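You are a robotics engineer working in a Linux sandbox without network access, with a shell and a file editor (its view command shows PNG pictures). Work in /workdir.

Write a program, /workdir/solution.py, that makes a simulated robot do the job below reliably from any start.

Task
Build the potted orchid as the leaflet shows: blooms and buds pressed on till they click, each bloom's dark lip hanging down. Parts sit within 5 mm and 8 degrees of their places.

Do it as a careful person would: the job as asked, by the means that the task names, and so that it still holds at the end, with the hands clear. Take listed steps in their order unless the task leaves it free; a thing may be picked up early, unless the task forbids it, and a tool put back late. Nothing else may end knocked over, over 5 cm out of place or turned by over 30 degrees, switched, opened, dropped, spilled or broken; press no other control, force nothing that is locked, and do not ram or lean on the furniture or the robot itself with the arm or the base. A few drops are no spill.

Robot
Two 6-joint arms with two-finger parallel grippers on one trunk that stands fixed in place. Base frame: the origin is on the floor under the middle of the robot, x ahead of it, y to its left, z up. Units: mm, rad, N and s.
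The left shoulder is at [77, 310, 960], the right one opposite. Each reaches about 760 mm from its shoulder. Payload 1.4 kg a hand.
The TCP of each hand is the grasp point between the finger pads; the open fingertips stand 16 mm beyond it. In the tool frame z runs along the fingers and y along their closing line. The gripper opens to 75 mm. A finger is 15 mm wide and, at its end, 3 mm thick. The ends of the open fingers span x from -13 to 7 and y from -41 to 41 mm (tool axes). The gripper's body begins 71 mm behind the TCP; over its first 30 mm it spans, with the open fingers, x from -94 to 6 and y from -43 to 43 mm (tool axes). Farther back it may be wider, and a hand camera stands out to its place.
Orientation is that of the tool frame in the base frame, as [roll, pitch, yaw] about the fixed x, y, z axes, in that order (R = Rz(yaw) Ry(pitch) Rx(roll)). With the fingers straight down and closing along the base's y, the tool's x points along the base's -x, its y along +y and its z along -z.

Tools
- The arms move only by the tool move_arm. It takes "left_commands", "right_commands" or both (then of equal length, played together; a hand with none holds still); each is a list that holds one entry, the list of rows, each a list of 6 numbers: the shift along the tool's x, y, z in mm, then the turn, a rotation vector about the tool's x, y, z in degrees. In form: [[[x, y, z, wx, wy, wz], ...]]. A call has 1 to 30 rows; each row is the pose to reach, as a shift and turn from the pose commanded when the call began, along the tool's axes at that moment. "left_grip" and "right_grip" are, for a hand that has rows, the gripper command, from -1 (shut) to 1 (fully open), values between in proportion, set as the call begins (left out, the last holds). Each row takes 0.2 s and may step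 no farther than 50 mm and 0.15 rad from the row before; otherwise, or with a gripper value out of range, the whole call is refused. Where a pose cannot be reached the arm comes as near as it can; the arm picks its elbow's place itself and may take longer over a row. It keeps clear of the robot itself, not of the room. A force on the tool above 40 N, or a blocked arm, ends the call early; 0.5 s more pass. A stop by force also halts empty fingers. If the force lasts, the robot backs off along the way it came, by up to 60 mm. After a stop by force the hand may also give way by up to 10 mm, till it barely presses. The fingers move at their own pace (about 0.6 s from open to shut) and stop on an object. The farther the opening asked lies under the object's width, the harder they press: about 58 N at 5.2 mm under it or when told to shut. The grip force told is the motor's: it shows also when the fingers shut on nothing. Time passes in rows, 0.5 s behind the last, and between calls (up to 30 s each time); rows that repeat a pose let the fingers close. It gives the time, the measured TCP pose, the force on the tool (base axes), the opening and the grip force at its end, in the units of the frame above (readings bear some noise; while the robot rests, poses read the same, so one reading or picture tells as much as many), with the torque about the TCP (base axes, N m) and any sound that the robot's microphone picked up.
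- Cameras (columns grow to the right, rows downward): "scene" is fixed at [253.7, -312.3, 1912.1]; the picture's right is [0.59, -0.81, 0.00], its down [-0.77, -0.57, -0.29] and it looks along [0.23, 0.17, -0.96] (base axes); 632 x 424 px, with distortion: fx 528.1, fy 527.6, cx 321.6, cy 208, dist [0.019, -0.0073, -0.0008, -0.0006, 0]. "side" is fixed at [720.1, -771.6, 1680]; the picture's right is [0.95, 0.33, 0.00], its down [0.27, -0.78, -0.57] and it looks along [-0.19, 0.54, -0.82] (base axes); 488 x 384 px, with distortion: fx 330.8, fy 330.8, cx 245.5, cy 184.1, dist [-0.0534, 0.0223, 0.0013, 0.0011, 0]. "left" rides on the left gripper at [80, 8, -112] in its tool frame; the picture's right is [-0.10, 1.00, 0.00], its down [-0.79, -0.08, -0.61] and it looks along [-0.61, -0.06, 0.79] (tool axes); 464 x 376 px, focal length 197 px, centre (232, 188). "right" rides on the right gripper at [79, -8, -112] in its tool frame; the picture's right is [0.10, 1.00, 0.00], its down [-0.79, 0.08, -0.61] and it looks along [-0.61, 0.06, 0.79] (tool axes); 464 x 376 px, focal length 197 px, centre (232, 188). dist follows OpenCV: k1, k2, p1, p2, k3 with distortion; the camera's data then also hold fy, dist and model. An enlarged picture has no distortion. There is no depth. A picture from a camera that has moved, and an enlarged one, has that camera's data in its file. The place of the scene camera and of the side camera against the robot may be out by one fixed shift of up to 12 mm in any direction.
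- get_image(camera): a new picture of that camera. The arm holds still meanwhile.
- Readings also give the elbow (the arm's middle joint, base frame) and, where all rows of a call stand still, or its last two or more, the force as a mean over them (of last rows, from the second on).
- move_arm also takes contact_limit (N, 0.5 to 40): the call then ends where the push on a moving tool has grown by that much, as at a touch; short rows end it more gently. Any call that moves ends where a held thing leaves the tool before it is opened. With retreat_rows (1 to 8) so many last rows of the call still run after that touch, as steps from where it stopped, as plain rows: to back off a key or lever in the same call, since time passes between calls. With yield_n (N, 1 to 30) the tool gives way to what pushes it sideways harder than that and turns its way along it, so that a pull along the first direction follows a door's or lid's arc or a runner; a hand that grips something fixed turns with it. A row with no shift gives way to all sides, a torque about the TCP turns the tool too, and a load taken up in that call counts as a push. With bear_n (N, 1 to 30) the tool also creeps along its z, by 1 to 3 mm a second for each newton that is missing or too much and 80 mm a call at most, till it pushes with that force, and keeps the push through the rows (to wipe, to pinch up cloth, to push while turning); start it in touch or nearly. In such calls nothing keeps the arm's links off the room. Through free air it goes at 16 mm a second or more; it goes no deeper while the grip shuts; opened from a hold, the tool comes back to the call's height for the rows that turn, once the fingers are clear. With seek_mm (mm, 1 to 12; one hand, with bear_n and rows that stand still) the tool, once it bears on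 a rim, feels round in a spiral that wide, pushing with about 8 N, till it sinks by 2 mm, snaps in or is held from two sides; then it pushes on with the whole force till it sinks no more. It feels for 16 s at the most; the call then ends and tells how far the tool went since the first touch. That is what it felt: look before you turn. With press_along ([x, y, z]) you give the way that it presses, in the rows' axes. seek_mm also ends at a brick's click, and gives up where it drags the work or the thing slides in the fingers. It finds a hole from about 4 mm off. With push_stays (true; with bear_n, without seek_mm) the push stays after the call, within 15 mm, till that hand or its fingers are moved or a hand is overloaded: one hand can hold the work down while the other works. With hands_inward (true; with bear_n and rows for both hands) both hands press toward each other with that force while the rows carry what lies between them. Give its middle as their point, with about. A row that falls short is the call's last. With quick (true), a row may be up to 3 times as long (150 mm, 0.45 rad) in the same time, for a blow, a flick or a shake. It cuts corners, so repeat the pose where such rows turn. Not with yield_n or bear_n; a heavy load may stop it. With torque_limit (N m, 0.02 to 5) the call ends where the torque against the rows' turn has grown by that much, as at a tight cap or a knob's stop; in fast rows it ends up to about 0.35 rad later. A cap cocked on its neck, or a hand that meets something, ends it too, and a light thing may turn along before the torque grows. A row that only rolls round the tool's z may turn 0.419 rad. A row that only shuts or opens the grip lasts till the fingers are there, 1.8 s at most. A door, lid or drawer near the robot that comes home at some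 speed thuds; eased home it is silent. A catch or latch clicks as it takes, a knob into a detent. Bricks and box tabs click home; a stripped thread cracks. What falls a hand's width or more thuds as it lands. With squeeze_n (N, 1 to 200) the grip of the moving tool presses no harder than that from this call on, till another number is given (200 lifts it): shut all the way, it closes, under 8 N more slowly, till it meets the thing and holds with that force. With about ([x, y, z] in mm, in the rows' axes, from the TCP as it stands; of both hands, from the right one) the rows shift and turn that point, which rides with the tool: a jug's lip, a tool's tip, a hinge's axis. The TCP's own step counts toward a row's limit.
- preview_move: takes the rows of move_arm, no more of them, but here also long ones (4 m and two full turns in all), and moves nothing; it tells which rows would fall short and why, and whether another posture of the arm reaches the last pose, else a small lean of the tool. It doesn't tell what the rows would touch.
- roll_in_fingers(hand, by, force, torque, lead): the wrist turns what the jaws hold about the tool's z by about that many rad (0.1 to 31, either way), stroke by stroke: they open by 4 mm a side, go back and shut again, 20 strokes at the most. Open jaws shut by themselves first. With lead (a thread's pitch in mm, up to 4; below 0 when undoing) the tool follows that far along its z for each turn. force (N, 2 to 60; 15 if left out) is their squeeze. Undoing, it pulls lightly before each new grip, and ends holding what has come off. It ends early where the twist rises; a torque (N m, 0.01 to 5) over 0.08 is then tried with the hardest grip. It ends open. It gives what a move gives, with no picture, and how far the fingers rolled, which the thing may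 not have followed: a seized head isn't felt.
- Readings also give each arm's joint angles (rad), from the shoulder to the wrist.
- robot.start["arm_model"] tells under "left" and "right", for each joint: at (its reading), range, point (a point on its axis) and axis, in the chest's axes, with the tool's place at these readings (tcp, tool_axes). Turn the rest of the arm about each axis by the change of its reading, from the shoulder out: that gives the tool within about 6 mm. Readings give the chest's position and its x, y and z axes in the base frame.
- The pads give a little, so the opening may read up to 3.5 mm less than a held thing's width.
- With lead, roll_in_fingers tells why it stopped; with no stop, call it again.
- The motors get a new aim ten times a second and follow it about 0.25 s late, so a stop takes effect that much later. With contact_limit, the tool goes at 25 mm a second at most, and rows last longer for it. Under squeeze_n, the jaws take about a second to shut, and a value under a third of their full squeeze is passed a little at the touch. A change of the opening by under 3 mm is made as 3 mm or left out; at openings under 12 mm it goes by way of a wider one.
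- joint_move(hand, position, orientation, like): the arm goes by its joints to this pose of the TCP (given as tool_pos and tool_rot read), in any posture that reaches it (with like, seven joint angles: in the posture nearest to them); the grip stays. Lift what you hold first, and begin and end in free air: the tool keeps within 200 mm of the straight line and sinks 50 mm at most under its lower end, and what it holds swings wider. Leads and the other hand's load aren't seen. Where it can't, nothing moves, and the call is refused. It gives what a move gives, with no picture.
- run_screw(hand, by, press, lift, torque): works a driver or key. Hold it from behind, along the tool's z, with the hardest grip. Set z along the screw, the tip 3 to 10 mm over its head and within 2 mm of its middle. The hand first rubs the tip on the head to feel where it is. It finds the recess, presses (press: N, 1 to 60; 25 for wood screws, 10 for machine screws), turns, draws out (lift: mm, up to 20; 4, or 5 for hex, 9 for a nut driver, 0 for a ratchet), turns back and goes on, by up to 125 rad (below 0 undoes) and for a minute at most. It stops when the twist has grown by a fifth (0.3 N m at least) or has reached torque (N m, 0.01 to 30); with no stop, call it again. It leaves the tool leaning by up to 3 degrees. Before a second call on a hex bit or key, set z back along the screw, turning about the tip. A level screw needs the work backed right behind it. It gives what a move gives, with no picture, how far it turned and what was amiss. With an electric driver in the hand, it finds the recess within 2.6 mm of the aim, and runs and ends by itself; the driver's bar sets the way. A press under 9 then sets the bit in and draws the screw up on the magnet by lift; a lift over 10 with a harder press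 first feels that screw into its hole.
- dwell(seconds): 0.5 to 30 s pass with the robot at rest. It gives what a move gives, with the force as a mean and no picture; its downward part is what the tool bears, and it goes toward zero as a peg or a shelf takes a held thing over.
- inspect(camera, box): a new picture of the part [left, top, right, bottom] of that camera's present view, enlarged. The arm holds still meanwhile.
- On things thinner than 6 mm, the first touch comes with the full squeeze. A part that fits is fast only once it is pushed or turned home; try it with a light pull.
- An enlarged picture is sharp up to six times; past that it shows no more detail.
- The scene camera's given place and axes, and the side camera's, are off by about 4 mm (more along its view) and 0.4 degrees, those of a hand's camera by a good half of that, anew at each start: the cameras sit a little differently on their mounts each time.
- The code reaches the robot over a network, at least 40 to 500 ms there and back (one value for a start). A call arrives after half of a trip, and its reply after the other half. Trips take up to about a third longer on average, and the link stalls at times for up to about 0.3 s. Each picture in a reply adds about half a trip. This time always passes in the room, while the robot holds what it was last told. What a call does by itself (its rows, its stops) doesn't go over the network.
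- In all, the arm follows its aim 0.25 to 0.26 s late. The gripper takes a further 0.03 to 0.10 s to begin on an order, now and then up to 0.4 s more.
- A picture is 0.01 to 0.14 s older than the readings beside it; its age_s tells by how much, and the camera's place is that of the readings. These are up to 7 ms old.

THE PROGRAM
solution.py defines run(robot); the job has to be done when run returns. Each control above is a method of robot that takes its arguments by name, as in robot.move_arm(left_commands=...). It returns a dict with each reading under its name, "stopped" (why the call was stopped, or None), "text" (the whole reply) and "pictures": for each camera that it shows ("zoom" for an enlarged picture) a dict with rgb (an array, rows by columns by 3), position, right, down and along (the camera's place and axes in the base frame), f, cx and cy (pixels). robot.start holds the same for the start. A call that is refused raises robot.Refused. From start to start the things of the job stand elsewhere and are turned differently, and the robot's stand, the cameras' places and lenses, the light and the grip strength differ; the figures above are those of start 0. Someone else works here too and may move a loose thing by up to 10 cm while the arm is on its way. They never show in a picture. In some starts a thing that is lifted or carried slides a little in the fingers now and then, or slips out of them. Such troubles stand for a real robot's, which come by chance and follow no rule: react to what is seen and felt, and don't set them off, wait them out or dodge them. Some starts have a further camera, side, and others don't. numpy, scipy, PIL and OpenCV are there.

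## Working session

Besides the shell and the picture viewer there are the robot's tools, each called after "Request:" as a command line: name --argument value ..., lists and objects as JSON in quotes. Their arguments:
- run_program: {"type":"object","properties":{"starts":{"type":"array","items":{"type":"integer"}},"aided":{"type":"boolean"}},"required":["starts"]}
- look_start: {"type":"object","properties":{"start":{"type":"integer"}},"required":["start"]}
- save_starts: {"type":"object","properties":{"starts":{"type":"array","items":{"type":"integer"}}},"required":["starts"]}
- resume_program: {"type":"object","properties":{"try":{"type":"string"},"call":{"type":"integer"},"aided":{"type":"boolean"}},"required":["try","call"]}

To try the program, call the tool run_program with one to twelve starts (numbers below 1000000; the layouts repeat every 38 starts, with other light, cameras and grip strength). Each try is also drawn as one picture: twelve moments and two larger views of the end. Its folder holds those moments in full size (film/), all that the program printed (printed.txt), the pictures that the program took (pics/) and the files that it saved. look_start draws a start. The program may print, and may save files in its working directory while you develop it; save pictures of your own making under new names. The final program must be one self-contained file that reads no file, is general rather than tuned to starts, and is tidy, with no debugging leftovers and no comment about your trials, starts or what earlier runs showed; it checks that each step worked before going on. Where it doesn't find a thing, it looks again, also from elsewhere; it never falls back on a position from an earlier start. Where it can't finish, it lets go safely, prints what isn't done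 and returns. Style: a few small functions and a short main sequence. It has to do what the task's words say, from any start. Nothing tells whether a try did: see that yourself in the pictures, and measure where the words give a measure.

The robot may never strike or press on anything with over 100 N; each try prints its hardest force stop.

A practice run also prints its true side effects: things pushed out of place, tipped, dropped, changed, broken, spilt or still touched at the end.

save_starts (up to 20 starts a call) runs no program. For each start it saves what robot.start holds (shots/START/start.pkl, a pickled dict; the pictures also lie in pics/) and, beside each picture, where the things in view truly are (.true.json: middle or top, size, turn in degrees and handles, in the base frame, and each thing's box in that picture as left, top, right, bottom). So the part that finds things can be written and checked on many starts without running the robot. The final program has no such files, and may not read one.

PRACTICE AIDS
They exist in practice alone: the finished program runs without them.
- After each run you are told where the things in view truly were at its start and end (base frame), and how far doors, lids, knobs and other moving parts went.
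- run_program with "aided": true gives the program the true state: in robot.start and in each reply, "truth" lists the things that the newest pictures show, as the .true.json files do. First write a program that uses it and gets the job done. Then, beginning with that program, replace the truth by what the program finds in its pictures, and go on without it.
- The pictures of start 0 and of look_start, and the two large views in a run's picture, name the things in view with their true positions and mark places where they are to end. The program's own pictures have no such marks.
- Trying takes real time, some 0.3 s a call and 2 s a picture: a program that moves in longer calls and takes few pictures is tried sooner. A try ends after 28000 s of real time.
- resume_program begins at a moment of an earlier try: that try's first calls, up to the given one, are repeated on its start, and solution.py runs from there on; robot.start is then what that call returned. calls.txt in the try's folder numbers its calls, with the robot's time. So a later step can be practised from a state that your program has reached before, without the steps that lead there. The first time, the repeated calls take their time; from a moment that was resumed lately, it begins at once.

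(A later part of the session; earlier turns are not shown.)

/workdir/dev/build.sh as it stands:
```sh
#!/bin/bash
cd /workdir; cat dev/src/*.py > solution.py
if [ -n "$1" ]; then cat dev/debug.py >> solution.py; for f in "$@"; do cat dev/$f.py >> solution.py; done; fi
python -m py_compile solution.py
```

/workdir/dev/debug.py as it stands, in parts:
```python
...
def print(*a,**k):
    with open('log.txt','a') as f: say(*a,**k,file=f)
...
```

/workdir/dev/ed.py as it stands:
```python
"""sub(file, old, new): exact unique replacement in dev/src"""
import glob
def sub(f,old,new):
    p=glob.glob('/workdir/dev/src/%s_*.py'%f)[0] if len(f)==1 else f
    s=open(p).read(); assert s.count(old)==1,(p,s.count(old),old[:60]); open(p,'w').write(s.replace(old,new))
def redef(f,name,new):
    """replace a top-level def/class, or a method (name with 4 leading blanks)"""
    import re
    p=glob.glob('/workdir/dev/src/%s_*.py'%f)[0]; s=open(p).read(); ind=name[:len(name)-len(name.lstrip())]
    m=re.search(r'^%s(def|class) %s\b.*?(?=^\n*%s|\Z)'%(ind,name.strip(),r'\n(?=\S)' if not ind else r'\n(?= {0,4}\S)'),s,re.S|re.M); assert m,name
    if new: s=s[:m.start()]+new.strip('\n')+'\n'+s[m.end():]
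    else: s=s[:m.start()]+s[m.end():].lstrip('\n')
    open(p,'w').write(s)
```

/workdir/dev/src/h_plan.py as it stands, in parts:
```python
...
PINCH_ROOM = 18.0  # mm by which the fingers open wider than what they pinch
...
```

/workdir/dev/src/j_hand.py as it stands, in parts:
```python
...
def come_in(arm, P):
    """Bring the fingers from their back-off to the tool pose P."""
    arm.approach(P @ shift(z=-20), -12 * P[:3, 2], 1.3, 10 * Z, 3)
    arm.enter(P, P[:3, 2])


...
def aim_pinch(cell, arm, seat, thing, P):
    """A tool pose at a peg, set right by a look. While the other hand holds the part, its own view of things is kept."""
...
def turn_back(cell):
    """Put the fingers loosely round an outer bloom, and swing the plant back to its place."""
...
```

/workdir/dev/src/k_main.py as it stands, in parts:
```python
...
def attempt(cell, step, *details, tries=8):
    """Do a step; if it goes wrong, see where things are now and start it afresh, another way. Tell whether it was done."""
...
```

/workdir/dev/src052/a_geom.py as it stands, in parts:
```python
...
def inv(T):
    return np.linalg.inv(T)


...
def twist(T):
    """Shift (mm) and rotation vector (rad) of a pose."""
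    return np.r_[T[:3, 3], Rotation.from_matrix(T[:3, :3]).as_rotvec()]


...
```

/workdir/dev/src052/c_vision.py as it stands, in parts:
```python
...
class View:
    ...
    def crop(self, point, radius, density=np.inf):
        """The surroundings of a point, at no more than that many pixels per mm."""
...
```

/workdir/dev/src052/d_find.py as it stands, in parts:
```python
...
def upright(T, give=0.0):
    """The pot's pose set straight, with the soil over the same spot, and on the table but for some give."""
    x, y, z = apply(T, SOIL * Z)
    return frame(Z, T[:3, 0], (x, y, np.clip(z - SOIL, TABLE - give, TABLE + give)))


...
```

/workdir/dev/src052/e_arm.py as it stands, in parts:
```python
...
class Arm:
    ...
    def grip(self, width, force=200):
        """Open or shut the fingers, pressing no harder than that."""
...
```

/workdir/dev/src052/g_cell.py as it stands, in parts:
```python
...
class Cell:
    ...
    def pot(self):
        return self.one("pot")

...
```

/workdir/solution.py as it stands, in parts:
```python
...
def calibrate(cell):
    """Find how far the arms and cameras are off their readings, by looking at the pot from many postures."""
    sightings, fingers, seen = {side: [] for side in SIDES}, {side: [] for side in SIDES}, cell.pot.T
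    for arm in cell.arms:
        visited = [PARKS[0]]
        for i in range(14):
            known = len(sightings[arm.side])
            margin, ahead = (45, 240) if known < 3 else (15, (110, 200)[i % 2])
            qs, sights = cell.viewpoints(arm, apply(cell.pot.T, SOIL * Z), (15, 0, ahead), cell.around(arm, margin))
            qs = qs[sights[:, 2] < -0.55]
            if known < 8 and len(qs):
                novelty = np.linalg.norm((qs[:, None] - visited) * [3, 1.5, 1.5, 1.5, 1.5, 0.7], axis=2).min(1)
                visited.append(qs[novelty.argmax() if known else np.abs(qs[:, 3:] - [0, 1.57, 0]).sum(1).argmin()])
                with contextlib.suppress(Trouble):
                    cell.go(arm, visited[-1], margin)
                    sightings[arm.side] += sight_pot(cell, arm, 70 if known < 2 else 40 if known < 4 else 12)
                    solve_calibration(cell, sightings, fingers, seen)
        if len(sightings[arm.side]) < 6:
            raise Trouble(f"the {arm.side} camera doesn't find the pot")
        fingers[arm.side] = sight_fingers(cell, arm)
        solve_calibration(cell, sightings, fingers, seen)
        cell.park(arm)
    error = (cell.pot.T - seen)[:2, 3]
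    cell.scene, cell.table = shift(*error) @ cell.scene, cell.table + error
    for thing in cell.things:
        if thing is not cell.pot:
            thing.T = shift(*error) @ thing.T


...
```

```bash
cd /workdir; diff -r dev/src052 dev/src
```

```text
diff -r dev/src052/h_plan.py dev/src/h_plan.py
386c386
<     height = ground(cell.things, point[None], 12)[0] + afloat(cell, thing) + 4
---
>     height = ground(cell.things, point[None], 12)[0] + (0 if thing.kind in STEMS else afloat(cell, thing) + 4)
391,393c391,393
< def longest_stroke(cell, arm, hooks):
<     """The ends of the longest way that a held leaf can be drawn along its blade, from one of some poses."""
<     strokes, space = hooks[:, None] @ np.array([shift(x) for x in range(0, 81, 10)]), cell.space()
---
> def longest_stroke(cell, arm, hooks, most):
>     """The ends of the longest way, up to most, that a held leaf can be drawn along its blade from one of some poses."""
>     strokes, space = hooks[:, None] @ np.array([shift(x) for x in range(0, most + 1, 10)]), cell.space()
diff -r dev/src052/j_hand.py dev/src/j_hand.py
127c127
<     start, end = longest_stroke(cell, arm, hooks)
---
>     start, end = longest_stroke(cell, arm, hooks, 130 if thing.kind in STEMS else 80)
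140a141
>         risky = planned and barely_reached(cell, thing, [])
142c143
<         if not thing or best_grasp(cell, thing, None)[0] < np.inf and not (planned and barely_reached(cell, thing, [])):
---
>         if not thing or best_grasp(cell, thing, None)[0] < np.inf and not risky:
279a281,283
> GIVE = 10.0  # degrees by which a spike and the arm give before the pot turns along
> 
> 
418a423,425
>     sight_held(cell, arms, seat)
>     if seat.offset(thing, cell.one(seat.base))[1] > 5:
>         raise Trouble(f"the {seat.kind} wouldn't stay on its peg")
470c477
<             if across < 5 and along < seat.depth:
---
>             if across < 5 and -5 < along < seat.depth:
524a532,562
> 
> 
> def turned_away(cell):
>     """By how many degrees pushes on the pegs have turned the plant from its place."""
>     return np.degrees(twist(inv(cell.place) @ upright(cell.pot.T))[5])
> 
> 
> def turn_back(cell):
>     """Put the fingers loosely round an outer bloom, and swing the plant back to its place."""
>     pot, degrees, opening = cell.pot, -turned_away(cell), pinch_opening("bloom")
>     swings = upright(pot.T) @ np.array([turn(Z, a) for a in np.linspace(0, degrees + GIVE * np.sign(degrees), 16)]) @ inv(upright(pot.T))
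>     for seat in sorted((s for s in cell.done if s.kind == "bloom" and abs(s.T[0, 3]) > 60), key=lambda s: -abs(s.T[0, 3])):
>         bloom = cell.seated[seat]
>         poses, costs = clear_pinches(cell.table, "bloom", bloom.T, [t for t in cell.plant if t is not bloom])
>         cost, arm, k = cheapest(cell.arms, lambda arm: rank_pinches(arm, "bloom", poses, costs + strain(arm, swings[-1] @ poses), cell.space()))
>         if cost < np.inf:
>             break
>     else:
>         return
>     cell.park(cell.other(arm))
>     arm.grip(opening)
>     cell.go(arm, arm.joints(poses[k] @ shift(z=-BACK_OFF)))
>     come_in(arm, aim_pinch(cell, arm, seat, bloom, poses[k]))
>     try:
>         arm.grip(opening - PINCH_ROOM + 3, 10)
>         arm.follow(arm.joints(np.r_[swings, swings[:-6:-1]] @ arm.aim))
>         pot.T = pot.T @ turn(Z, degrees)
>     finally:
>         arm.grip(opening)
>         arm.back_off(BACK_OFF)
>     check_seat(cell, [], next(s for s in SEATS if s.kind == seat.base))
diff -r dev/src052/k_main.py dev/src/k_main.py
10a11,17
> def face_plant(cell, seat):
>     """Turn the plant back if it has turned so far that the hands can't work on a peg together."""
>     others = [part for part in cell.plant if part is not cell.seated.get(seat)]
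>     if seat.kind in FLOWERS and abs(turned_away(cell)) > 4 and not seat_station(cell, seat, others).pinches:
>         turn_back(cell)
> 
> 
12a20
>     face_plant(cell, seat)
```

```bash
cd /workdir; export OMP_NUM_THREADS=1 OPENBLAS_NUM_THREADS=1
cat > dev/e86.py <<'EOF'
import sys; sys.path.insert(0,'/workdir/dev')
from ed import *
sub('j', """    come_in(arm, aim_pinch(cell, arm, seat, bloom, poses[k]))
    try:
        arm.grip(opening - PINCH_ROOM + 3, 10)
""", """    try:
        come_in(arm, aim_pinch(cell, arm, seat, bloom, poses[k]))
        arm.grip(opening - PINCH_ROOM + 3, 10)
""")
sub('j', """    return np.degrees(twist(inv(cell.place) @ upright(cell.pot.T))[5])
""", """    return 0 if cell.place is None else np.degrees(twist(inv(cell.place) @ upright(cell.pot.T))[5])
""")
sub('k', """others).pinches:
        turn_back(cell)
""", """others).pinches:
        attempt(cell, turn_back, tries=1)
""")
EOF
python dev/e86.py; grep -n "setbacks\|\.tried" dev/src/*.py; grep -n "cell.place\|self.place" dev/src/*.py
```

```text
dev/src/e_arm.py:69:        self.held, self.heard, self.adrift, self.setbacks, self.tried = None, "", False, [], []
dev/src/h_plan.py:205:    cost = 6 * np.maximum(0.3 - margin, 0) + sum(1.5 * np.maximum(1 - travel(qs, q) / 300, 0) for q in arm.setbacks)
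dev/src/h_plan.py:231:    cost += sum(0.8 * grasps.likeness(i) for tried, i in arm.tried if tried == kind)
dev/src/j_hand.py:22:    arm.tried.append((thing.kind, k))
dev/src/j_hand.py:517:    arm.setbacks.append(arm.joints(poses[k]))
dev/src/k_main.py:78:        arm.setbacks, arm.tried = [], []
dev/src/k_main.py:89:                arm.setbacks.append(arm.q)
dev/src/g_cell.py:17:        self.scene, self.table, self.place, self.things, self.missed = camera_of(self.lenses["scene"]), None, None, [], []
dev/src/j_hand.py:175:    plant, last, staying = finished_plant(cell.place if len(track) else cell.pot.T), {seat.kind: i for i, seat in enumerate(SEATS)}, []
dev/src/j_hand.py:263:    if cell.place is None:
dev/src/j_hand.py:264:        cell.place = choose_pot_place(cell)
dev/src/j_hand.py:265:    track = pot_track(cell.pot.T, cell.place)
dev/src/j_hand.py:270:        if np.less(gap(upright(cell.pot.T), cell.place), (7, 3)).all():
dev/src/j_hand.py:272:        drag_pot(cell, pot_path(upright(cell.pot.T), cell.place))
dev/src/j_hand.py:536:    return 0 if cell.place is None else np.degrees(twist(inv(cell.place) @ upright(cell.pot.T))[5])
```

```bash
cd /workdir; export OMP_NUM_THREADS=1 OPENBLAS_NUM_THREADS=1
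python - <<'EOF'
import sys; sys.path.insert(0,'/workdir/dev')
from ed import *
sub('k', """        attempt(cell, turn_back, tries=1)
""", """        with contextlib.suppress(Trouble):
            turn_back(cell)
""")
EOF
timeout 300 python dev/smoke.py 2>&1 | tail -1; dev/build.sh; rm -rf dev/src054; cp -r dev/src dev/src054; grep -n "open(\|pickle\|print(" solution.py; tail -3 solution.py
```

```text
undefined set() unused {'leaf_model', 'spike_model', 'run'}
2943:            print(f"{step.__name__}: {trouble}")
2959:    print("Not done: " + ", ".join(undone) if undone else "The orchid is built.")
    attempt(cell, withdraw)
    undone = [f"{seat.kind} on the {seat.base}" for seat in SEATS if seat not in cell.done]
    print("Not done: " + ", ".join(undone) if undone else "The orchid is built.")
```

Request:
run_program --starts '[200,201,202,203,204,205]'

```text
start 200: the program ran to its end; ended at 3008 s after 1276 calls; force stops 0; side effects: none; picture: runs/054_start200/film.png
truly, at the start (base frame, mm): orchid pot middle [512.0, 18.0, 779.0], turned -158.0 degrees; long orchid leaf middle [325.0, 16.0, 770.0], turned 0.0 degrees; long orchid leaf middle [325.0, 152.0, 770.0], turned 0.0 degrees; short orchid leaf middle [543.0, 189.0, 749.0], turned -153.0 degrees; short orchid leaf middle [220.0, 3.0, 749.0], turned 86.0 degrees; tall flower spike middle [623.0, 424.0, 759.0], turned -24.0 degrees; short flower spike middle [465.0, -229.0, 759.0], turned -122.0 degrees; orchid bloom middle [228.0, 219.0, 749.0], turned 105.0 degrees; orchid bloom middle [347.0, 234.0, 757.0], turned -55.0 degrees; orchid bloom middle [246.0, 434.0, 749.0], turned -33.0 degrees; orchid bloom middle [347.0, 308.0, 757.0], turned -40.0 degrees;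 orchid bloom middle [433.0, 231.0, 749.0], turned 87.0 degrees; orchid bloom middle [347.0, 382.0, 757.0], turned -135.0 degrees; orchid bud middle [441.0, 422.0, 747.0], turned -6.0 degrees; orchid bloom middle [221.0, -157.0, 749.0], turned 158.0 degrees; orchid bloom middle [291.0, -215.0, 757.0], turned 9.0 degrees
truly, at the end (base frame, mm): orchid pot middle [434.0, -73.0, 779.0], turned -97.0 degrees; long orchid leaf middle [423.0, -163.0, 818.0], turned -97.0 degrees; long orchid leaf middle [446.0, 17.0, 818.0], turned 83.0 degrees; short orchid leaf middle [498.0, -81.0, 819.0], turned -7.0 degrees; short orchid leaf middle [370.0, -65.0, 819.0], turned 173.0 degrees; tall flower spike middle [440.0, 32.0, 897.0], turned -97.0 degrees; short flower spike middle [418.0, -167.0, 882.0], turned -97.0 degrees; orchid bloom middle [414.0, -128.0, 889.0], turned -97.0 degrees; orchid bloom middle [428.0, 16.0, 936.0], turned -97.0 degrees; orchid bloom middle [426.0, 14.0, 990.0], turned -97.0 degrees; orchid bloom middle [421.0, -37.0, 943.0], turned -97.0 degrees; orchid bloom middle [434.0, 84.0, 1012.0], turned -97.0 degrees; orchid bloom middle [425.0, -17.0, 893.0], turned -97.0 degrees; orchid bud middle [436.0, 123.0, 984.0], turned 83.0 degrees; orchid bloom middle [416.0, -111.0, 941.0], turned -97.0 degrees; orchid bloom middle [432.0, 60.0, 962.0], turned -97.0 degrees
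build_step: the left arm fell short: stopped in row 24 (left hand): the held thing left the tool; the commanded pose is now the measured one
The orchid is built.

start 201: the program ran to its end; ended at 3367 s after 1618 calls; force stops 0; side effects: none; picture: runs/054_start201/film.png
truly, at the start (base frame, mm): orchid pot middle [611.0, 41.0, 779.0], turned -89.0 degrees; long orchid leaf middle [425.0, 16.0, 770.0], turned 0.0 degrees; long orchid leaf middle [425.0, 152.0, 770.0], turned 0.0 degrees; short orchid leaf middle [405.0, 84.0, 770.0], turned 0.0 degrees; short orchid leaf middle [321.0, -59.0, 753.0], turned -63.0 degrees; tall flower spike middle [661.0, 352.0, 759.0], turned -63.0 degrees; short flower spike middle [570.0, -244.0, 759.0], turned -176.0 degrees; orchid bloom middle [384.0, 249.0, 757.0], turned -89.0 degrees; orchid bloom middle [458.0, 250.0, 757.0], turned -54.0 degrees; orchid bloom middle [342.0, 294.0, 749.0], turned 98.0 degrees; orchid bloom middle [569.0, 135.0, 749.0], turned -100.0 degrees; orchid bloom middle [432.0, 555.0, 749.0], turned 107.0 degrees; orchid bloom middle [328.0, 384.0, 749.0], turned 129.0 degrees; orchid bud middle [398.0, 433.0, 755.0], turned -63.0 degrees; orchid bloom middle [309.0, -339.0, 749.0], turned -136.0 degrees; orchid bloom middle [349.0, -134.0, 749.0], turned -173.0 degrees
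truly, at the end (base frame, mm): orchid pot middle [493.0, -61.0, 779.0], turned -94.0 degrees; long orchid leaf middle [488.0, -152.0, 818.0], turned -94.0 degrees; long orchid leaf middle [499.0, 30.0, 818.0], turned 86.0 degrees; short orchid leaf middle [558.0, -65.0, 819.0], turned -4.0 degrees; short orchid leaf middle [428.0, -57.0, 819.0], turned 176.0 degrees; tall flower spike middle [493.0, 44.0, 897.0], turned -94.0 degrees; short flower spike middle [482.0, -156.0, 882.0], turned -94.0 degrees; orchid bloom middle [484.0, 71.0, 962.0], turned -94.0 degrees; orchid bloom middle [482.0, 28.0, 936.0], turned -94.0 degrees; orchid bloom middle [484.0, 95.0, 1012.0], turned -94.0 degrees; orchid bloom middle [477.0, -100.0, 941.0], turned -94.0 degrees; orchid bloom middle [476.0, -117.0, 889.0], turned -94.0 degrees; orchid bloom middle [478.0, -27.0, 943.0], turned -94.0 degrees; orchid bud middle [483.0, 135.0, 984.0], turned 87.0 degrees; orchid bloom middle [473.0, -159.0, 982.0], turned -94.0 degrees; orchid bloom middle [473.0, -153.0, 928.0], turned -94.0 degrees
place_pot: the right arm fell short: stopped in row 9 (right hand): the held thing left the tool; the commanded pose is now the measured one
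place_pot: the right arm fell short: stopped in row 8 (right hand): the held thing left the tool; the commanded pose is now the measured one
build_step: the fingers missed a bloom
build_step: the fingers missed a bloom
build_step: the fingers missed a bloom
build_step: the fingers missed a bloom
build_step: the bloom doesn't go in
build_step: the fingers missed a bloom
The orchid is built.

start 202: the program ran to its end; ended at 2829 s after 1163 calls; force stops 0; side effects: none; picture: runs/054_start202/film.png
truly, at the start (base frame, mm): orchid pot middle [563.0, 45.0, 779.0], turned -65.0 degrees; long orchid leaf middle [317.0, 26.0, 750.0], turned -178.0 degrees; long orchid leaf middle [375.0, 152.0, 770.0], turned 0.0 degrees; short orchid leaf middle [355.0, 84.0, 770.0], turned 0.0 degrees; short orchid leaf middle [355.0, -52.0, 770.0], turned 0.0 degrees; tall flower spike middle [523.0, 349.0, 759.0], turned -41.0 degrees; short flower spike middle [505.0, -276.0, 759.0], turned -129.0 degrees; orchid bloom middle [310.0, 574.0, 749.0], turned -162.0 degrees; orchid bloom middle [425.0, 241.0, 757.0], turned -54.0 degrees; orchid bloom middle [339.0, 270.0, 757.0], turned 83.0 degrees; orchid bloom middle [436.0, 77.0, 749.0], turned -17.0 degrees; orchid bloom middle [294.0, 333.0, 749.0], turned -84.0 degrees; orchid bloom middle [423.0, 389.0, 757.0], turned -134.0 degrees; orchid bud middle [300.0, 386.0, 747.0], turned 50.0 degrees; orchid bloom middle [346.0, -469.0, 749.0], turned 9.0 degrees; orchid bloom middle [331.0, -117.0, 757.0], turned -174.0 degrees
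truly, at the end (base frame, mm): orchid pot middle [473.0, -67.0, 779.0], turned -97.0 degrees; long orchid leaf middle [485.0, 23.0, 818.0], turned 83.0 degrees; long orchid leaf middle [462.0, -158.0, 818.0], turned -97.0 degrees; short orchid leaf middle [538.0, -75.0, 819.0], turned -7.0 degrees; short orchid leaf middle [409.0, -60.0, 819.0], turned 173.0 degrees; tall flower spike middle [479.0, 37.0, 897.0], turned -97.0 degrees; short flower spike middle [456.0, -161.0, 882.0], turned -97.0 degrees; orchid bloom middle [464.0, -12.0, 893.0], turned -97.0 degrees; orchid bloom middle [472.0, 65.0, 962.0], turned -97.0 degrees; orchid bloom middle [473.0, 90.0, 1012.0], turned -97.0 degrees; orchid bloom middle [451.0, -122.0, 889.0], turned -97.0 degrees; orchid bloom middle [467.0, 22.0, 936.0], turned -97.0 degrees; orchid bloom middle [460.0, -32.0, 943.0], turned -97.0 degrees; orchid bud middle [475.0, 129.0, 984.0], turned 83.0 degrees; orchid bloom middle [440.0, -203.0, 946.0], turned -97.0 degrees; orchid bloom middle [452.0, -105.0, 941.0], turned -97.0 degrees
The orchid is built.

start 203: the program ran to its end; ended at 2995 s after 1306 calls; force stops 0; side effects: none; picture: runs/054_start203/film.png
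truly, at the start (base frame, mm): orchid pot middle [518.0, 28.0, 779.0], turned 102.0 degrees; long orchid leaf middle [353.0, -40.0, 762.0], turned -177.0 degrees; long orchid leaf middle [356.0, 98.0, 770.0], turned 1.0 degrees; short orchid leaf middle [337.0, 30.0, 770.0], turned 1.0 degrees; short orchid leaf middle [338.0, -106.0, 770.0], turned 1.0 degrees; tall flower spike middle [525.0, 343.0, 759.0], turned -37.0 degrees; short flower spike middle [519.0, -281.0, 759.0], turned -139.0 degrees; orchid bloom middle [339.0, 189.0, 757.0], turned 108.0 degrees; orchid bloom middle [422.0, 204.0, 757.0], turned -57.0 degrees; orchid bloom middle [318.0, 470.0, 749.0], turned 62.0 degrees; orchid bloom middle [425.0, 278.0, 757.0], turned -42.0 degrees; orchid bloom middle [353.0, 355.0, 757.0], turned -82.0 degrees; orchid bloom middle [301.0, 247.0, 749.0], turned 73.0 degrees; orchid bud middle [303.0, 337.0, 747.0], turned 26.0 degrees; orchid bloom middle [293.0, -174.0, 749.0], turned 111.0 degrees; orchid bloom middle [310.0, -344.0, 757.0], turned -176.0 degrees
truly, at the end (base frame, mm): orchid pot middle [464.0, -71.0, 779.0], turned 86.0 degrees; long orchid leaf middle [471.0, 20.0, 818.0], turned 86.0 degrees; long orchid leaf middle [457.0, -161.0, 818.0], turned -94.0 degrees; short orchid leaf middle [529.0, -76.0, 819.0], turned -4.0 degrees; short orchid leaf middle [399.0, -66.0, 819.0], turned 176.0 degrees; tall flower spike middle [465.0, 34.0, 897.0], turned -94.0 degrees; short flower spike middle [451.0, -165.0, 882.0], turned -94.0 degrees; orchid bloom middle [445.0, -127.0, 889.0], turned -94.0 degrees; orchid bloom middle [457.0, 86.0, 1012.0], turned -94.0 degrees; orchid bloom middle [449.0, -36.0, 943.0], turned -94.0 degrees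; orchid bloom middle [456.0, 61.0, 962.0], turned -94.0 degrees; orchid bloom middle [452.0, -16.0, 893.0], turned -94.0 degrees; orchid bloom middle [452.0, 16.0, 990.0], turned -94.0 degrees; orchid bud middle [457.0, 125.0, 984.0], turned 86.0 degrees; orchid bloom middle [446.0, -110.0, 941.0], turned -94.0 degrees; orchid bloom middle [438.0, -208.0, 946.0], turned -94.0 degrees
place_pot: the fingertips missed the pot's slots
build_step: the fingers missed a bloom
build_step: a place is beyond the right arm's reach
The orchid is built.

start 204: the program ran to its end; ended at 3286 s after 1352 calls; force stops 0; side effects: none; picture: runs/054_start204/film.png
truly, at the start (base frame, mm): orchid pot middle [604.0, -64.0, 779.0], turned -179.0 degrees; long orchid leaf middle [460.0, -80.0, 770.0], turned 4.0 degrees; long orchid leaf middle [451.0, 55.0, 770.0], turned 4.0 degrees; short orchid leaf middle [435.0, -14.0, 770.0], turned 4.0 degrees; short orchid leaf middle [612.0, -234.0, 749.0], turned -7.0 degrees; tall flower spike middle [573.0, 249.0, 759.0], turned -41.0 degrees; short flower spike middle [703.0, -487.0, 759.0], turned -41.0 degrees; orchid bloom middle [311.0, 164.0, 749.0], turned -33.0 degrees; orchid bloom middle [463.0, 129.0, 757.0], turned -51.0 degrees; orchid bloom middle [651.0, 47.0, 749.0], turned 147.0 degrees; orchid bloom middle [370.0, 428.0, 749.0], turned 24.0 degrees; orchid bloom middle [380.0, 272.0, 757.0], turned -76.0 degrees; orchid bloom middle [453.0, 277.0, 757.0], turned -131.0 degrees; orchid bud middle [331.0, 356.0, 747.0], turned -54.0 degrees; orchid bloom middle [446.0, -436.0, 757.0], turned 154.0 degrees; orchid bloom middle [447.0, -234.0, 757.0], turned -55.0 degrees
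truly, at the end (base frame, mm): orchid pot middle [526.0, -94.0, 779.0], turned -101.0 degrees; long orchid leaf middle [508.0, -183.0, 818.0], turned -101.0 degrees; long orchid leaf middle [543.0, -5.0, 818.0], turned 79.0 degrees; short orchid leaf middle [589.0, -107.0, 819.0], turned -11.0 degrees; short orchid leaf middle [462.0, -82.0, 819.0], turned 169.0 degrees; tall flower spike middle [539.0, 10.0, 897.0], turned -101.0 degrees; short flower spike middle [502.0, -187.0, 882.0], turned -101.0 degrees; orchid bloom middle [533.0, 38.0, 962.0], turned -101.0 degrees; orchid bloom middle [500.0, -148.0, 889.0], turned -101.0 degrees; orchid bloom middle [524.0, -7.0, 990.0], turned -101.0 degrees; orchid bloom middle [515.0, -58.0, 943.0], turned -101.0 degrees; orchid bloom middle [520.0, -38.0, 893.0], turned -101.0 degrees; orchid bloom middle [526.0, -5.0, 936.0], turned -101.0 degrees; orchid bud middle [541.0, 101.0, 984.0], turned -102.0 degrees; orchid bloom middle [491.0, -189.0, 982.0], turned -101.0 degrees; orchid bloom middle [493.0, -183.0, 928.0], turned -101.0 degrees
build_step: the fingers missed a bud
The orchid is built.

start 205: the program ran to its end; ended at 4361 s after 2018 calls; force stops 0; side effects: orchid tall bud on the floor; picture: runs/054_start205/film.png
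truly, at the start (base frame, mm): orchid pot middle [649.0, 75.0, 779.0], turned 4.0 degrees; long orchid leaf middle [475.0, 16.0, 770.0], turned 0.0 degrees; long orchid leaf middle [475.0, 152.0, 770.0], turned 0.0 degrees; short orchid leaf middle [455.0, 84.0, 770.0], turned 0.0 degrees; short orchid leaf middle [455.0, -52.0, 770.0], turned 0.0 degrees; tall flower spike middle [527.0, 311.0, 758.0], turned 3.0 degrees; short flower spike middle [691.0, -236.0, 759.0], turned -129.0 degrees; orchid bloom middle [380.0, 217.0, 749.0], turned 105.0 degrees; orchid bloom middle [661.0, -42.0, 749.0], turned -43.0 degrees; orchid bloom middle [380.0, 309.0, 749.0], turned -113.0 degrees; orchid bloom middle [370.0, 452.0, 749.0], turned 105.0 degrees; orchid bloom middle [374.0, 383.0, 749.0], turned 142.0 degrees; orchid bloom middle [535.0, 552.0, 749.0], turned -16.0 degrees; orchid bud middle [402.0, 497.0, 747.0], turned -139.0 degrees; orchid bloom middle [448.0, -143.0, 757.0], turned -96.0 degrees; orchid bloom middle [569.0, -405.0, 749.0], turned 86.0 degrees
truly, at the end (base frame, mm): orchid pot middle [520.0, -50.0, 779.0], turned 81.0 degrees; long orchid leaf middle [506.0, -139.0, 818.0], turned -99.0 degrees; long orchid leaf middle [534.0, 40.0, 818.0], turned 81.0 degrees; short orchid leaf middle [584.0, -60.0, 819.0], turned -9.0 degrees; short orchid leaf middle [456.0, -40.0, 819.0], turned 171.0 degrees; tall flower spike middle [530.0, 54.0, 897.0], turned -99.0 degrees; short flower spike middle [501.0, -143.0, 882.0], turned -99.0 degrees; orchid bloom middle [526.0, 107.0, 1012.0], turned -99.0 degrees; orchid bloom middle [517.0, 40.0, 936.0], turned -99.0 degrees; orchid bloom middle [515.0, 37.0, 990.0], turned -99.0 degrees;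 orchid bloom middle [513.0, 6.0, 893.0], turned -99.0 degrees; orchid bloom middle [508.0, -14.0, 943.0], turned -99.0 degrees; orchid bloom middle [523.0, 83.0, 962.0], turned -99.0 degrees; orchid bud middle [-237.0, 519.0, 7.0], turned 79.0 degrees; orchid bloom middle [492.0, -140.0, 928.0], turned -99.0 degrees; orchid bloom middle [491.0, -146.0, 982.0], turned -99.0 degrees
place_pot: a place is beyond the left arm's reach
build_step: the fingers missed a bloom
build_step: the left arm fell short: stopped in row 5 (left hand): the held thing left the tool; the commanded pose is now the measured one
build_step: a bud isn't where it was
build_step: no bud is left on the table
build_step: a bud isn't where it was
build_step: no bud is left on the table
build_step: a bud isn't where it was
build_step: no bud is left on the table
build_step: no bud has turned up
build_step: no bud has turned up
build_step: no bud has turned up
build_step: no bud has turned up
build_step: no bud has turned up
build_step: no bud has turned up
build_step: no bud has turned up
build_step: no bud has turned up
build_step: no bud has turned up
Not done: bud on the short spike
```

```bash
cd /workdir; ls -ld --time-style=full-iso runs/054* | awk '{print $6,$7,$9}'; ls runs/054_start205 | head; ls runs/054_start205/pics | wc -l; grep -n -i "left the tool\|thud\|pop\|snap" runs/054_start205/calls.txt | head -50; head -5 runs/054_start205/calls.txt
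python - <<'EOF'
from PIL import Image
ims=[Image.open(f'/workdir/runs/054_start{n}/film.png') for n in range(200,206)]
print(ims[0].size)
M=Image.new('RGB',(3*640,2*400))
for i,im in enumerate(ims): M.paste(im.crop((960,400,1280,600)).resize((640,400),Image.LANCZOS),(i%3*640,i//3*400))
M.save('/workdir/dev/m054.png')
EOF
ls runs/054_start205/film
```

```text
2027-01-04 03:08:05.013452273 runs/054_start200
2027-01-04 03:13:37.629466302 runs/054_start201
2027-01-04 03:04:51.221444099 runs/054_start202
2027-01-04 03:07:45.805451463 runs/054_start203
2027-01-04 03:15:23.109470751 runs/054_start204
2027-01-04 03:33:28.245516520 runs/054_start205
calls.txt
film
film.png
pics
printed.txt
solution.py
1712
1 5.2 s move_arm
2 10.6 s move_arm
3 10.7 s inspect
4 10.8 s inspect
5 10.9 s inspect
(1280, 1000)
00_0s.png
01_65s.png
02_205s.png
03_347s.png
04_698s.png
05_1070s.png
06_1468s.png
07_1806s.png
08_2481s.png
09_3066s.png
10_3998s.png
11_4361s.png
```

View /workdir/dev/m054.png

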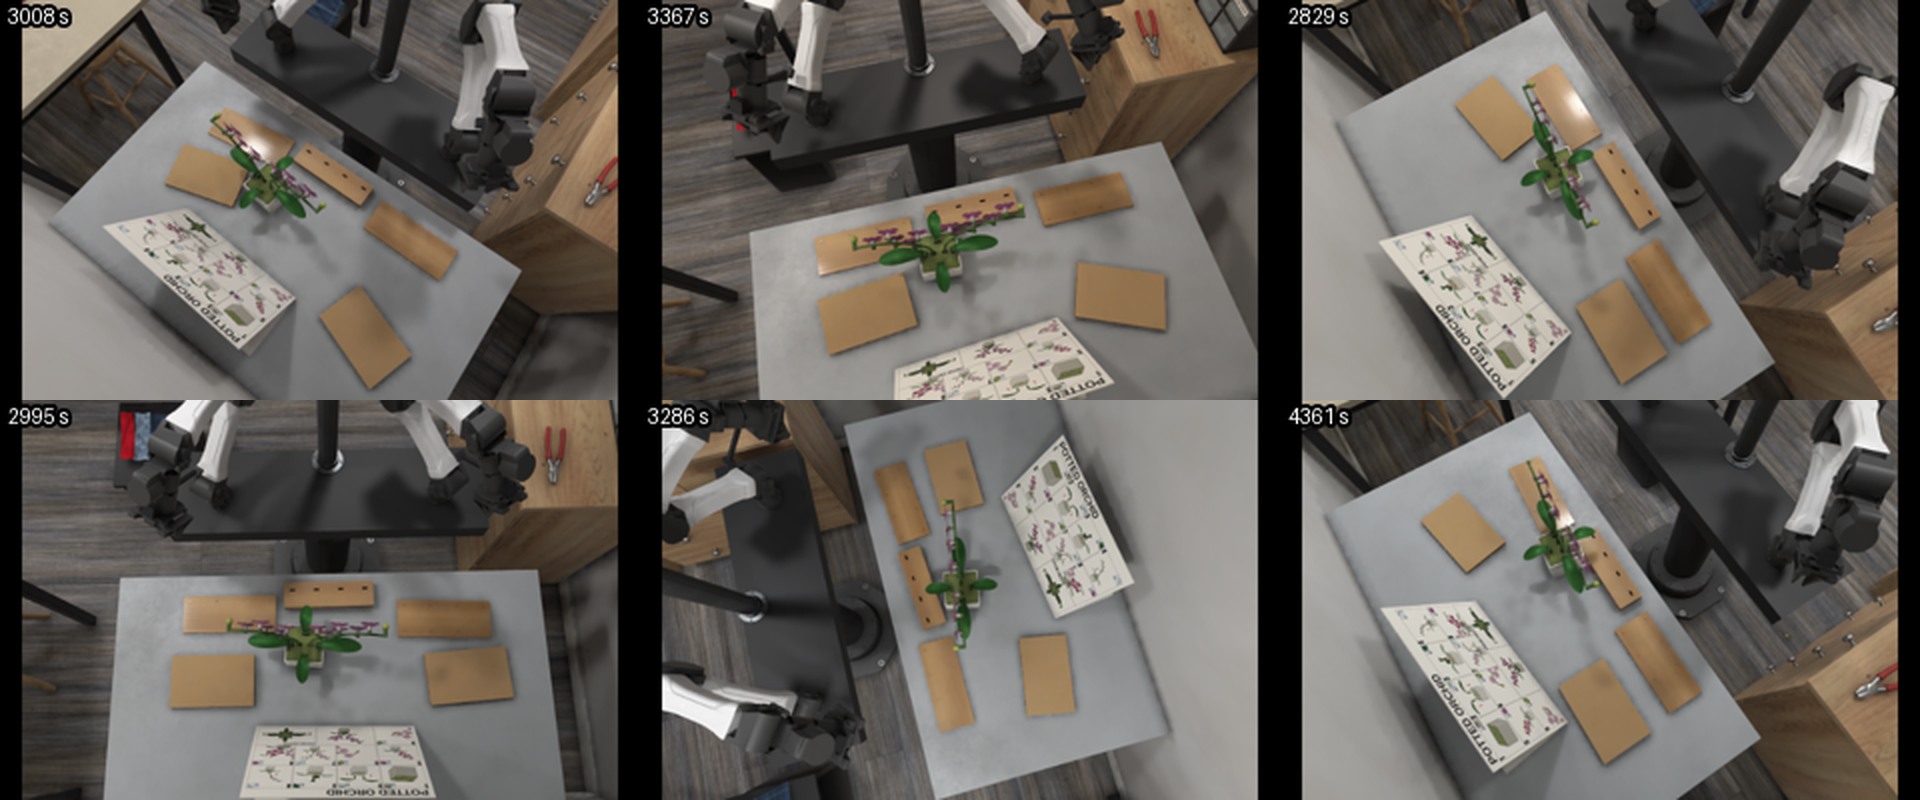

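```bash
cd /workdir; ls runs/054_start205/pics | head -8; ls runs/054_start205/pics | tail -4; cat runs/054_start205/pics/$(ls runs/054_start205/pics | grep json | sed -n 300p); echo; sed -n 1,253p dev/src/g_cell.py
```

```text
000_left.json
000_left.png
000_right.json
000_right.png
000_scene.json
000_scene.png
000_side.json
000_side.png
988_zoom.json
988_zoom.png
990_zoom.json
990_zoom.png
{"position": [480.1, -103.5, 1100.8], "right": [-0.3646, -0.8466, -0.3878], "down": [-0.8452, 0.1262, 0.5193], "along": [-0.3906, 0.5171, -0.7615], "f": 408.5, "cx": 207.1, "cy": 389.4, "age_s": 0.032}


# ---------------------------------------------------------------- the robot among the things

PARKS = np.array([(-0.6, -0.9, 2.3, 1.1, 1.57, 0), (0.25, -0.9, 2.3, 1.1, 1.57, 0)])
DOWNWARD = np.array([turn(Z, yaw) @ turn(Y, -tilt) @ turn(Y, 180) @ turn(Z, roll)
                     for yaw in range(-120, 121, 15) for tilt in range(4, 110, 12) for roll in range(-90, 91, 30)])


class Cell:
    """Both arms, the cameras and what is known about the things."""

    def __init__(self, robot):
        self.robot, self.arms = robot, [Arm(robot, side) for side in SIDES]
        self.lenses = {name: robot.start["pictures"][name] for name in ("scene", *SIDES)}
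        self.whites = {name: grey_of(picture["rgb"]) for name, picture in self.lenses.items()}
        self.scene, self.table, self.place, self.things, self.missed = camera_of(self.lenses["scene"]), None, None, [], []
        self.seated, self.done, self.fruitless, self.rng = {}, set(), [], np.random.default_rng(0)

    def all(self, kind):
        return [thing for thing in self.things if thing.kind == kind]

    def loose(self, kind):
        return [thing for thing in self.all(kind) if thing.loose]

    def one(self, kind):
        if not self.all(kind):
            raise Trouble(f"the {kind} isn't in sight")
        return self.all(kind)[0]

    @property
    def pot(self):
        return self.one("pot")

    @property
    def plant(self):
        return [self.pot, *self.seated.values()]

    def forget(self, thing):
        """Give up a thing that isn't where it was, with all that sits on it."""
        for part in [t for t in self.things if t.parent is thing]:
            self.forget(part)
        self.things.remove(thing)
        self.seated = {seat: part for seat, part in self.seated.items() if part is not thing}
        self.done &= set(self.seated)

    def other(self, arm):
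        return self.arms[arm is self.arms[0]]

    def nearer(self, point):
        return self.arms[int(point[1] < 0)]

    def space(self, without=(), more=(), **options):
        """The obstacles that no hand holds."""
        left_out = [arm.held for arm in self.arms] + list(without)
        return Space(self.table, [t for t in self.things if t not in left_out] + list(more), **options)

    def around(self, arm, margin=0.0):
        """The obstacles for an arm, among them the other arm."""
        other = self.other(arm)
        return self.space(balls=other.balls(other.q, load=other.load)[0], margin=margin)

    def go(self, arm, q, margin=0.0, yields=True):
        """Travel to joint angles, around whatever is in the way; the other arm makes room if it may."""
        other = self.other(arm)
        yields = yields and not other.held
        if yields and Space(self.table, [], other.balls(other.q)[0]).clearance(arm.balls(q, load=arm.load), 60, False)[0] < 60:
            self.park(other)
        for overhang in 15, 300:
            space = self.around(arm, margin)
            out, back = way_out(arm, space, arm.q), way_out(arm, space, q)[::-1]
            route = find_route(arm, space, out[-1], back[0], overhang)
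            if route is not None:
                arm.trim = np.zeros(6)
                return arm.follow(np.r_[out[1:], paced(route), back[1:]])
            if yields:
                self.park(other)
        raise Trouble(f"the {arm.side} arm has no free way")

    def park(self, arm, which=0):
        if travel(arm.q, PARKS[which]) > 80:
            self.go(arm, PARKS[which], yields=False)

    def photo(self, arm, point, radius, marks=()):
        """An enlarged view of a point's surroundings from an arm's camera, whose place is set right by marks: (model, pose) pairs."""
        lens, c = self.lenses[arm.side], apply(inv(arm.eye), point)
        size = np.array(lens["rgb"].shape[1::-1])
        half = size / 2 * np.clip(2 * radius * lens["f"] / max(c[2], 1) / size[1], 1 / 6, 1)
        centre = np.clip(c[:2] / max(c[2], 1) * lens["f"] + [lens["cx"], lens["cy"]], half, size - half)
        picture = self.robot.inspect(camera=arm.side, box=np.round(np.r_[centre - half, centre + half]).astype(int).tolist())["pictures"]["zoom"]
        arm.read = arm.nominal.inverse(camera_of(picture) @ inv(arm.given_mount))[0][0]
        view, other = View(picture, self.whites[arm.side], arm.eye), self.other(arm)
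        view.focus = point
        view.cover_balls(arm.balls(arm.q)[0] + [0, 0, 0, 0.7])
        view.hide(PALM, arm.T)
        if marks:
            view.camera = view.camera @ shift(*-sighted_shift(view, marks, 15))
        view.cover_balls(other.balls(other.q)[0] + [0, 0, 0, 1 if marks else 3])
        return view

    def shapes(self, thing):
        """The models and poses of a thing and of all that sits on it."""
        return [(thing.model, thing.T)] + [shape for part in self.things if part.parent is thing for shape in self.shapes(part)]

    def masked(self, view, thing):
        """A view with what other things hide of a thing left out."""
        view = view.copy()
        if thing.kind == "pot":
            walls = apply(thing.T, MODELS["walls"].skin(2))
            view.cover(walls[(walls - thing.middle)[:, :2] @ unit((view.camera[:3, 3] - thing.middle)[:2]) > 25], 2)
        for other in self.things:
            near = np.linalg.norm(np.cross(other.middle - thing.middle, unit(thing.middle - view.camera[:3, 3])))
            if other is not thing and other.kind not in ("leaflet", "pad", "board") and near < thing.model.radius + other.model.radius + 10:
                view.cover(other.skin, other.model.spacing)
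        return view

    def estimates(self, things, views, poses=None):
        """First guesses of the poses of things; how far off each may be depends on what holds it."""
        found = []
        for thing, T in zip(things, poses or [thing.T for thing in things]):
            base, middle = found[0] if found and thing.parent is things[0] else None, thing.model.middle
            if base:
                prior = leeway(thing.local, (0.8, 0.8, 3), (3, 3, 6))
            elif thing.kind == "pot":
                T = upright(T, 7)
                prior = leeway(T, (3, 3, 2), (0.1, 0.1, 2), SOIL * Z)
            elif isinstance(thing.parent, Arm):
                prior = leeway(thing.local, (3, 2, 3), (3, 6, 3), apply(inv(thing.local), 9 * Z))
            elif thing.kind in STEMS and thing.parent:
                prior = leeway(T, 2.5, (1, 1, 4), STEMS[thing.kind][0])
            else:
                prior = leeway(T, 6, 7, middle)
            found.append(Estimate(thing.model, T, prior, [self.masked(view, thing) for view in views], base))
        return found

    def survey(self):
        """Look over the table with the scene camera, and add what isn't known yet, but not where close looks have twice found nothing."""
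        height, width = self.lenses["scene"]["rgb"].shape[:2]
        boxes = [[round(k) for k in (i * width / 3, j * height / 3, (i + 1) * width / 3, (j + 1) * height / 3)] for j in range(3) for i in range(3)]
        view = View(mosaic([self.robot.inspect(camera="scene", box=b)["pictures"]["zoom"] for b in boxes]), self.whites["scene"], self.scene)
        for arm in self.arms:
            view.cover_balls(arm.balls(arm.q)[0] + [0, 0, 0, 8])
        if self.table is None:
            self.table, self.things = find_table(view), [find_leaflet(view)]
        for one, other in itertools.combinations(self.missed, 2):
            if np.linalg.norm(one.middle - other.middle) < 15:
                view.hide(one.model, one.T, 3 * view.scale(one.middle))
        if any("leaf" in seat.kind for seat in self.seated) and (moved := find_plant(view, self.shapes(self.pot), self.pot.T)) is not None:
            self.pot.T = moved
            for seat, part in self.seated.items():
                part.local = seat.T.copy()
        find_things(view, self.things, self.table)
        for pot in self.all("pot"):
            if pot.T[0, 0] < 0:
                pot.T = pot.T @ turn(Z, 180)

    def viewpoints(self, arm, point, ahead, space, room=ROOM):
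        """Joint angles from which an arm has a point at that place in its tool frame, and the lines of sight."""
        poses = shift(*point) @ DOWNWARD @ shift(*-np.asarray(ahead, float))
        qs, margin = arm.kin.inverse(poses)
        poses, qs = poses[margin > 0.1], qs[margin > 0.1]
        eyes = (poses @ arm.mount)[:, :3, 3]
        free = (space.room(arm, poses, arm.width, arm.load, room) >= room) & past_robot(eyes, point)
        return qs[free], unit(point - eyes[free])


def solve_calibration(cell, sightings, fingers, seen):
    """The arms' errors and the pot's pose that best explain the pictures of the pot and of the fingers."""
    own_spread = np.r_[np.full(6, 0.04), 0.002, np.full(3, 1.6), np.full(3, 0.005), np.full(3, 12.0), np.full(3, 0.02)]
    spread = np.r_[own_spread, own_spread, 10, 10, 4, 0.003, 0.003, 0.01, 1, 1, 0.3, 0.001, 0.001, 0.005]

    def adopt(p):
        for arm, own in zip(cell.arms, p[:38].reshape(2, 19)):
            arm.offsets, arm.backlash, arm.mount = own[:6], own[6], arm.given_mount @ untwist(own[7:13])
            arm.kin.range = arm.nominal.range + np.c_[own[:6].clip(0, None), own[:6].clip(None, 0)]
            foot = arm.kin.points[0]
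            arm.kin.base = untwist(p[38:44]) @ shift(*foot) @ untwist(own[13:]) @ shift(*-foot)
        cell.pot.T = seen @ untwist(p[44:])

    def misses(p):
        adopt(p * spread)
        terms = [p]
        for arm in cell.arms:
            qs = [read + arm.offsets + arm.backlash * way * np.eye(6)[0] for read, way, _, _ in sightings[arm.side]]
            for T, (_, _, M, root) in zip(arm.kin.chain(qs)[0] if qs else (), sightings[arm.side]):
                terms.append(root @ twist(inv(T @ arm.mount @ M) @ cell.pot.T))
            terms += [root @ twist(inv(arm.mount @ M)) for M, root in fingers[arm.side]]
        return np.concatenate(terms)

    adopt(least_squares(misses, np.zeros(len(spread)), loss="soft_l1", f_scale=3, max_nfev=20).x * spread)


def in_camera(estimate):
    """An estimate's pose in its one camera's frame, and the root of its information matrix."""
    return inv(estimate.views[0].camera) @ estimate.T, np.linalg.cholesky(inv(estimate.covariance)).T


def sight_pot(cell, arm, doubt):
    view, pot = cell.photo(arm, apply(cell.pot.T, SOIL * Z), 65 + doubt), cell.pot
    view.doubt = np.array([0.5, 0.5, 0.5, 0.0015, 0.0015, 0.0015])
    view = cell.masked(view, pot)
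    T = slide(view, pot.model, pot.T, doubt, np.arange(-3, 4) * doubt / 30)
    found, = fit([Estimate(pot.model, T, leeway(T, 25, 6, SOIL * Z), [view])], (20, 14, 10, 6, 4, 3, 3))
    return [(arm.read, arm.way, *in_camera(found))] if found.share > 0.6 else []


def sight_fingers(cell, arm):
    """Pictures of an arm's own fingertips against a bare part of the table."""
    spots = box(cell.table[0, 0] + np.arange(100, 500, 40), np.linspace(cell.table[0, 1] + 70, cell.table[1, 1] - 70, 26), [TABLE])
    taken = cKDTree(np.concatenate([t.model.skin(12) @ t.T[:3, :3].T + t.T[:3, 3] for t in cell.things])[:, :2]).query(spots[:, :2])[0]
    for spot in spots[np.argsort(0.1 * np.linalg.norm(spots - arm.kin.points[0], axis=1) - np.minimum(taken, 120))]:
        qs, _ = cell.viewpoints(arm, spot, -arm.mount[:3, 3] * 1.2, cell.around(arm), 40)
        if len(qs):
            cell.go(arm, qs[travel(qs, arm.q).argmin()])
            break
    found = []
    for width in (60, 25):
        arm.grip(width)
        view = cell.photo(arm, apply(arm.T, -5 * Z), 0.45 * width + 15)
        view.rgb, view.doubt = view.rgb / np.percentile(view.rgb, 90, axis=(0, 1)).astype(np.float32), view.doubt / 4
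        view.depth[:] = FAR
        estimate, = fit([Estimate(gripper_model(arm.width), arm.T, leeway(arm.T, 4, 1), [view])], (24, 16, 10, 6, 4, 3))
        found += [in_camera(estimate)] if estimate.share > 0.6 else []
    return found


def calibrate(cell):
    """Find how far the arms and cameras are off their readings, by looking at the pot from many postures."""
    sightings, fingers, seen = {side: [] for side in SIDES}, {side: [] for side in SIDES}, cell.pot.T
    for arm in cell.arms:
        visited = [PARKS[0]]
        for i in range(14):
            known = len(sightings[arm.side])
            margin, ahead = (45, 240) if known < 3 else (15, (110, 200)[i % 2])
            qs, sights = cell.viewpoints(arm, apply(cell.pot.T, SOIL * Z), (15, 0, ahead), cell.around(arm, margin))
            qs = qs[sights[:, 2] < -0.55]
            if known < 8 and len(qs):
                novelty = np.linalg.norm((qs[:, None] - visited) * [3, 1.5, 1.5, 1.5, 1.5, 0.7], axis=2).min(1)
                visited.append(qs[novelty.argmax() if known else np.abs(qs[:, 3:] - [0, 1.57, 0]).sum(1).argmin()])
                with contextlib.suppress(Trouble):
                    cell.go(arm, visited[-1], margin)
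                    sightings[arm.side] += sight_pot(cell, arm, 70 if known < 2 else 40 if known < 4 else 12)
                    solve_calibration(cell, sightings, fingers, seen)
        if len(sightings[arm.side]) < 6:
            raise Trouble(f"the {arm.side} camera doesn't find the pot")
        fingers[arm.side] = sight_fingers(cell, arm)
        solve_calibration(cell, sightings, fingers, seen)
        cell.park(arm)
    error = (cell.pot.T - seen)[:2, 3]
    cell.scene, cell.table = shift(*error) @ cell.scene, cell.table + error
    for thing in cell.things:
        if thing is not cell.pot:
            thing.T = shift(*error) @ thing.T
```

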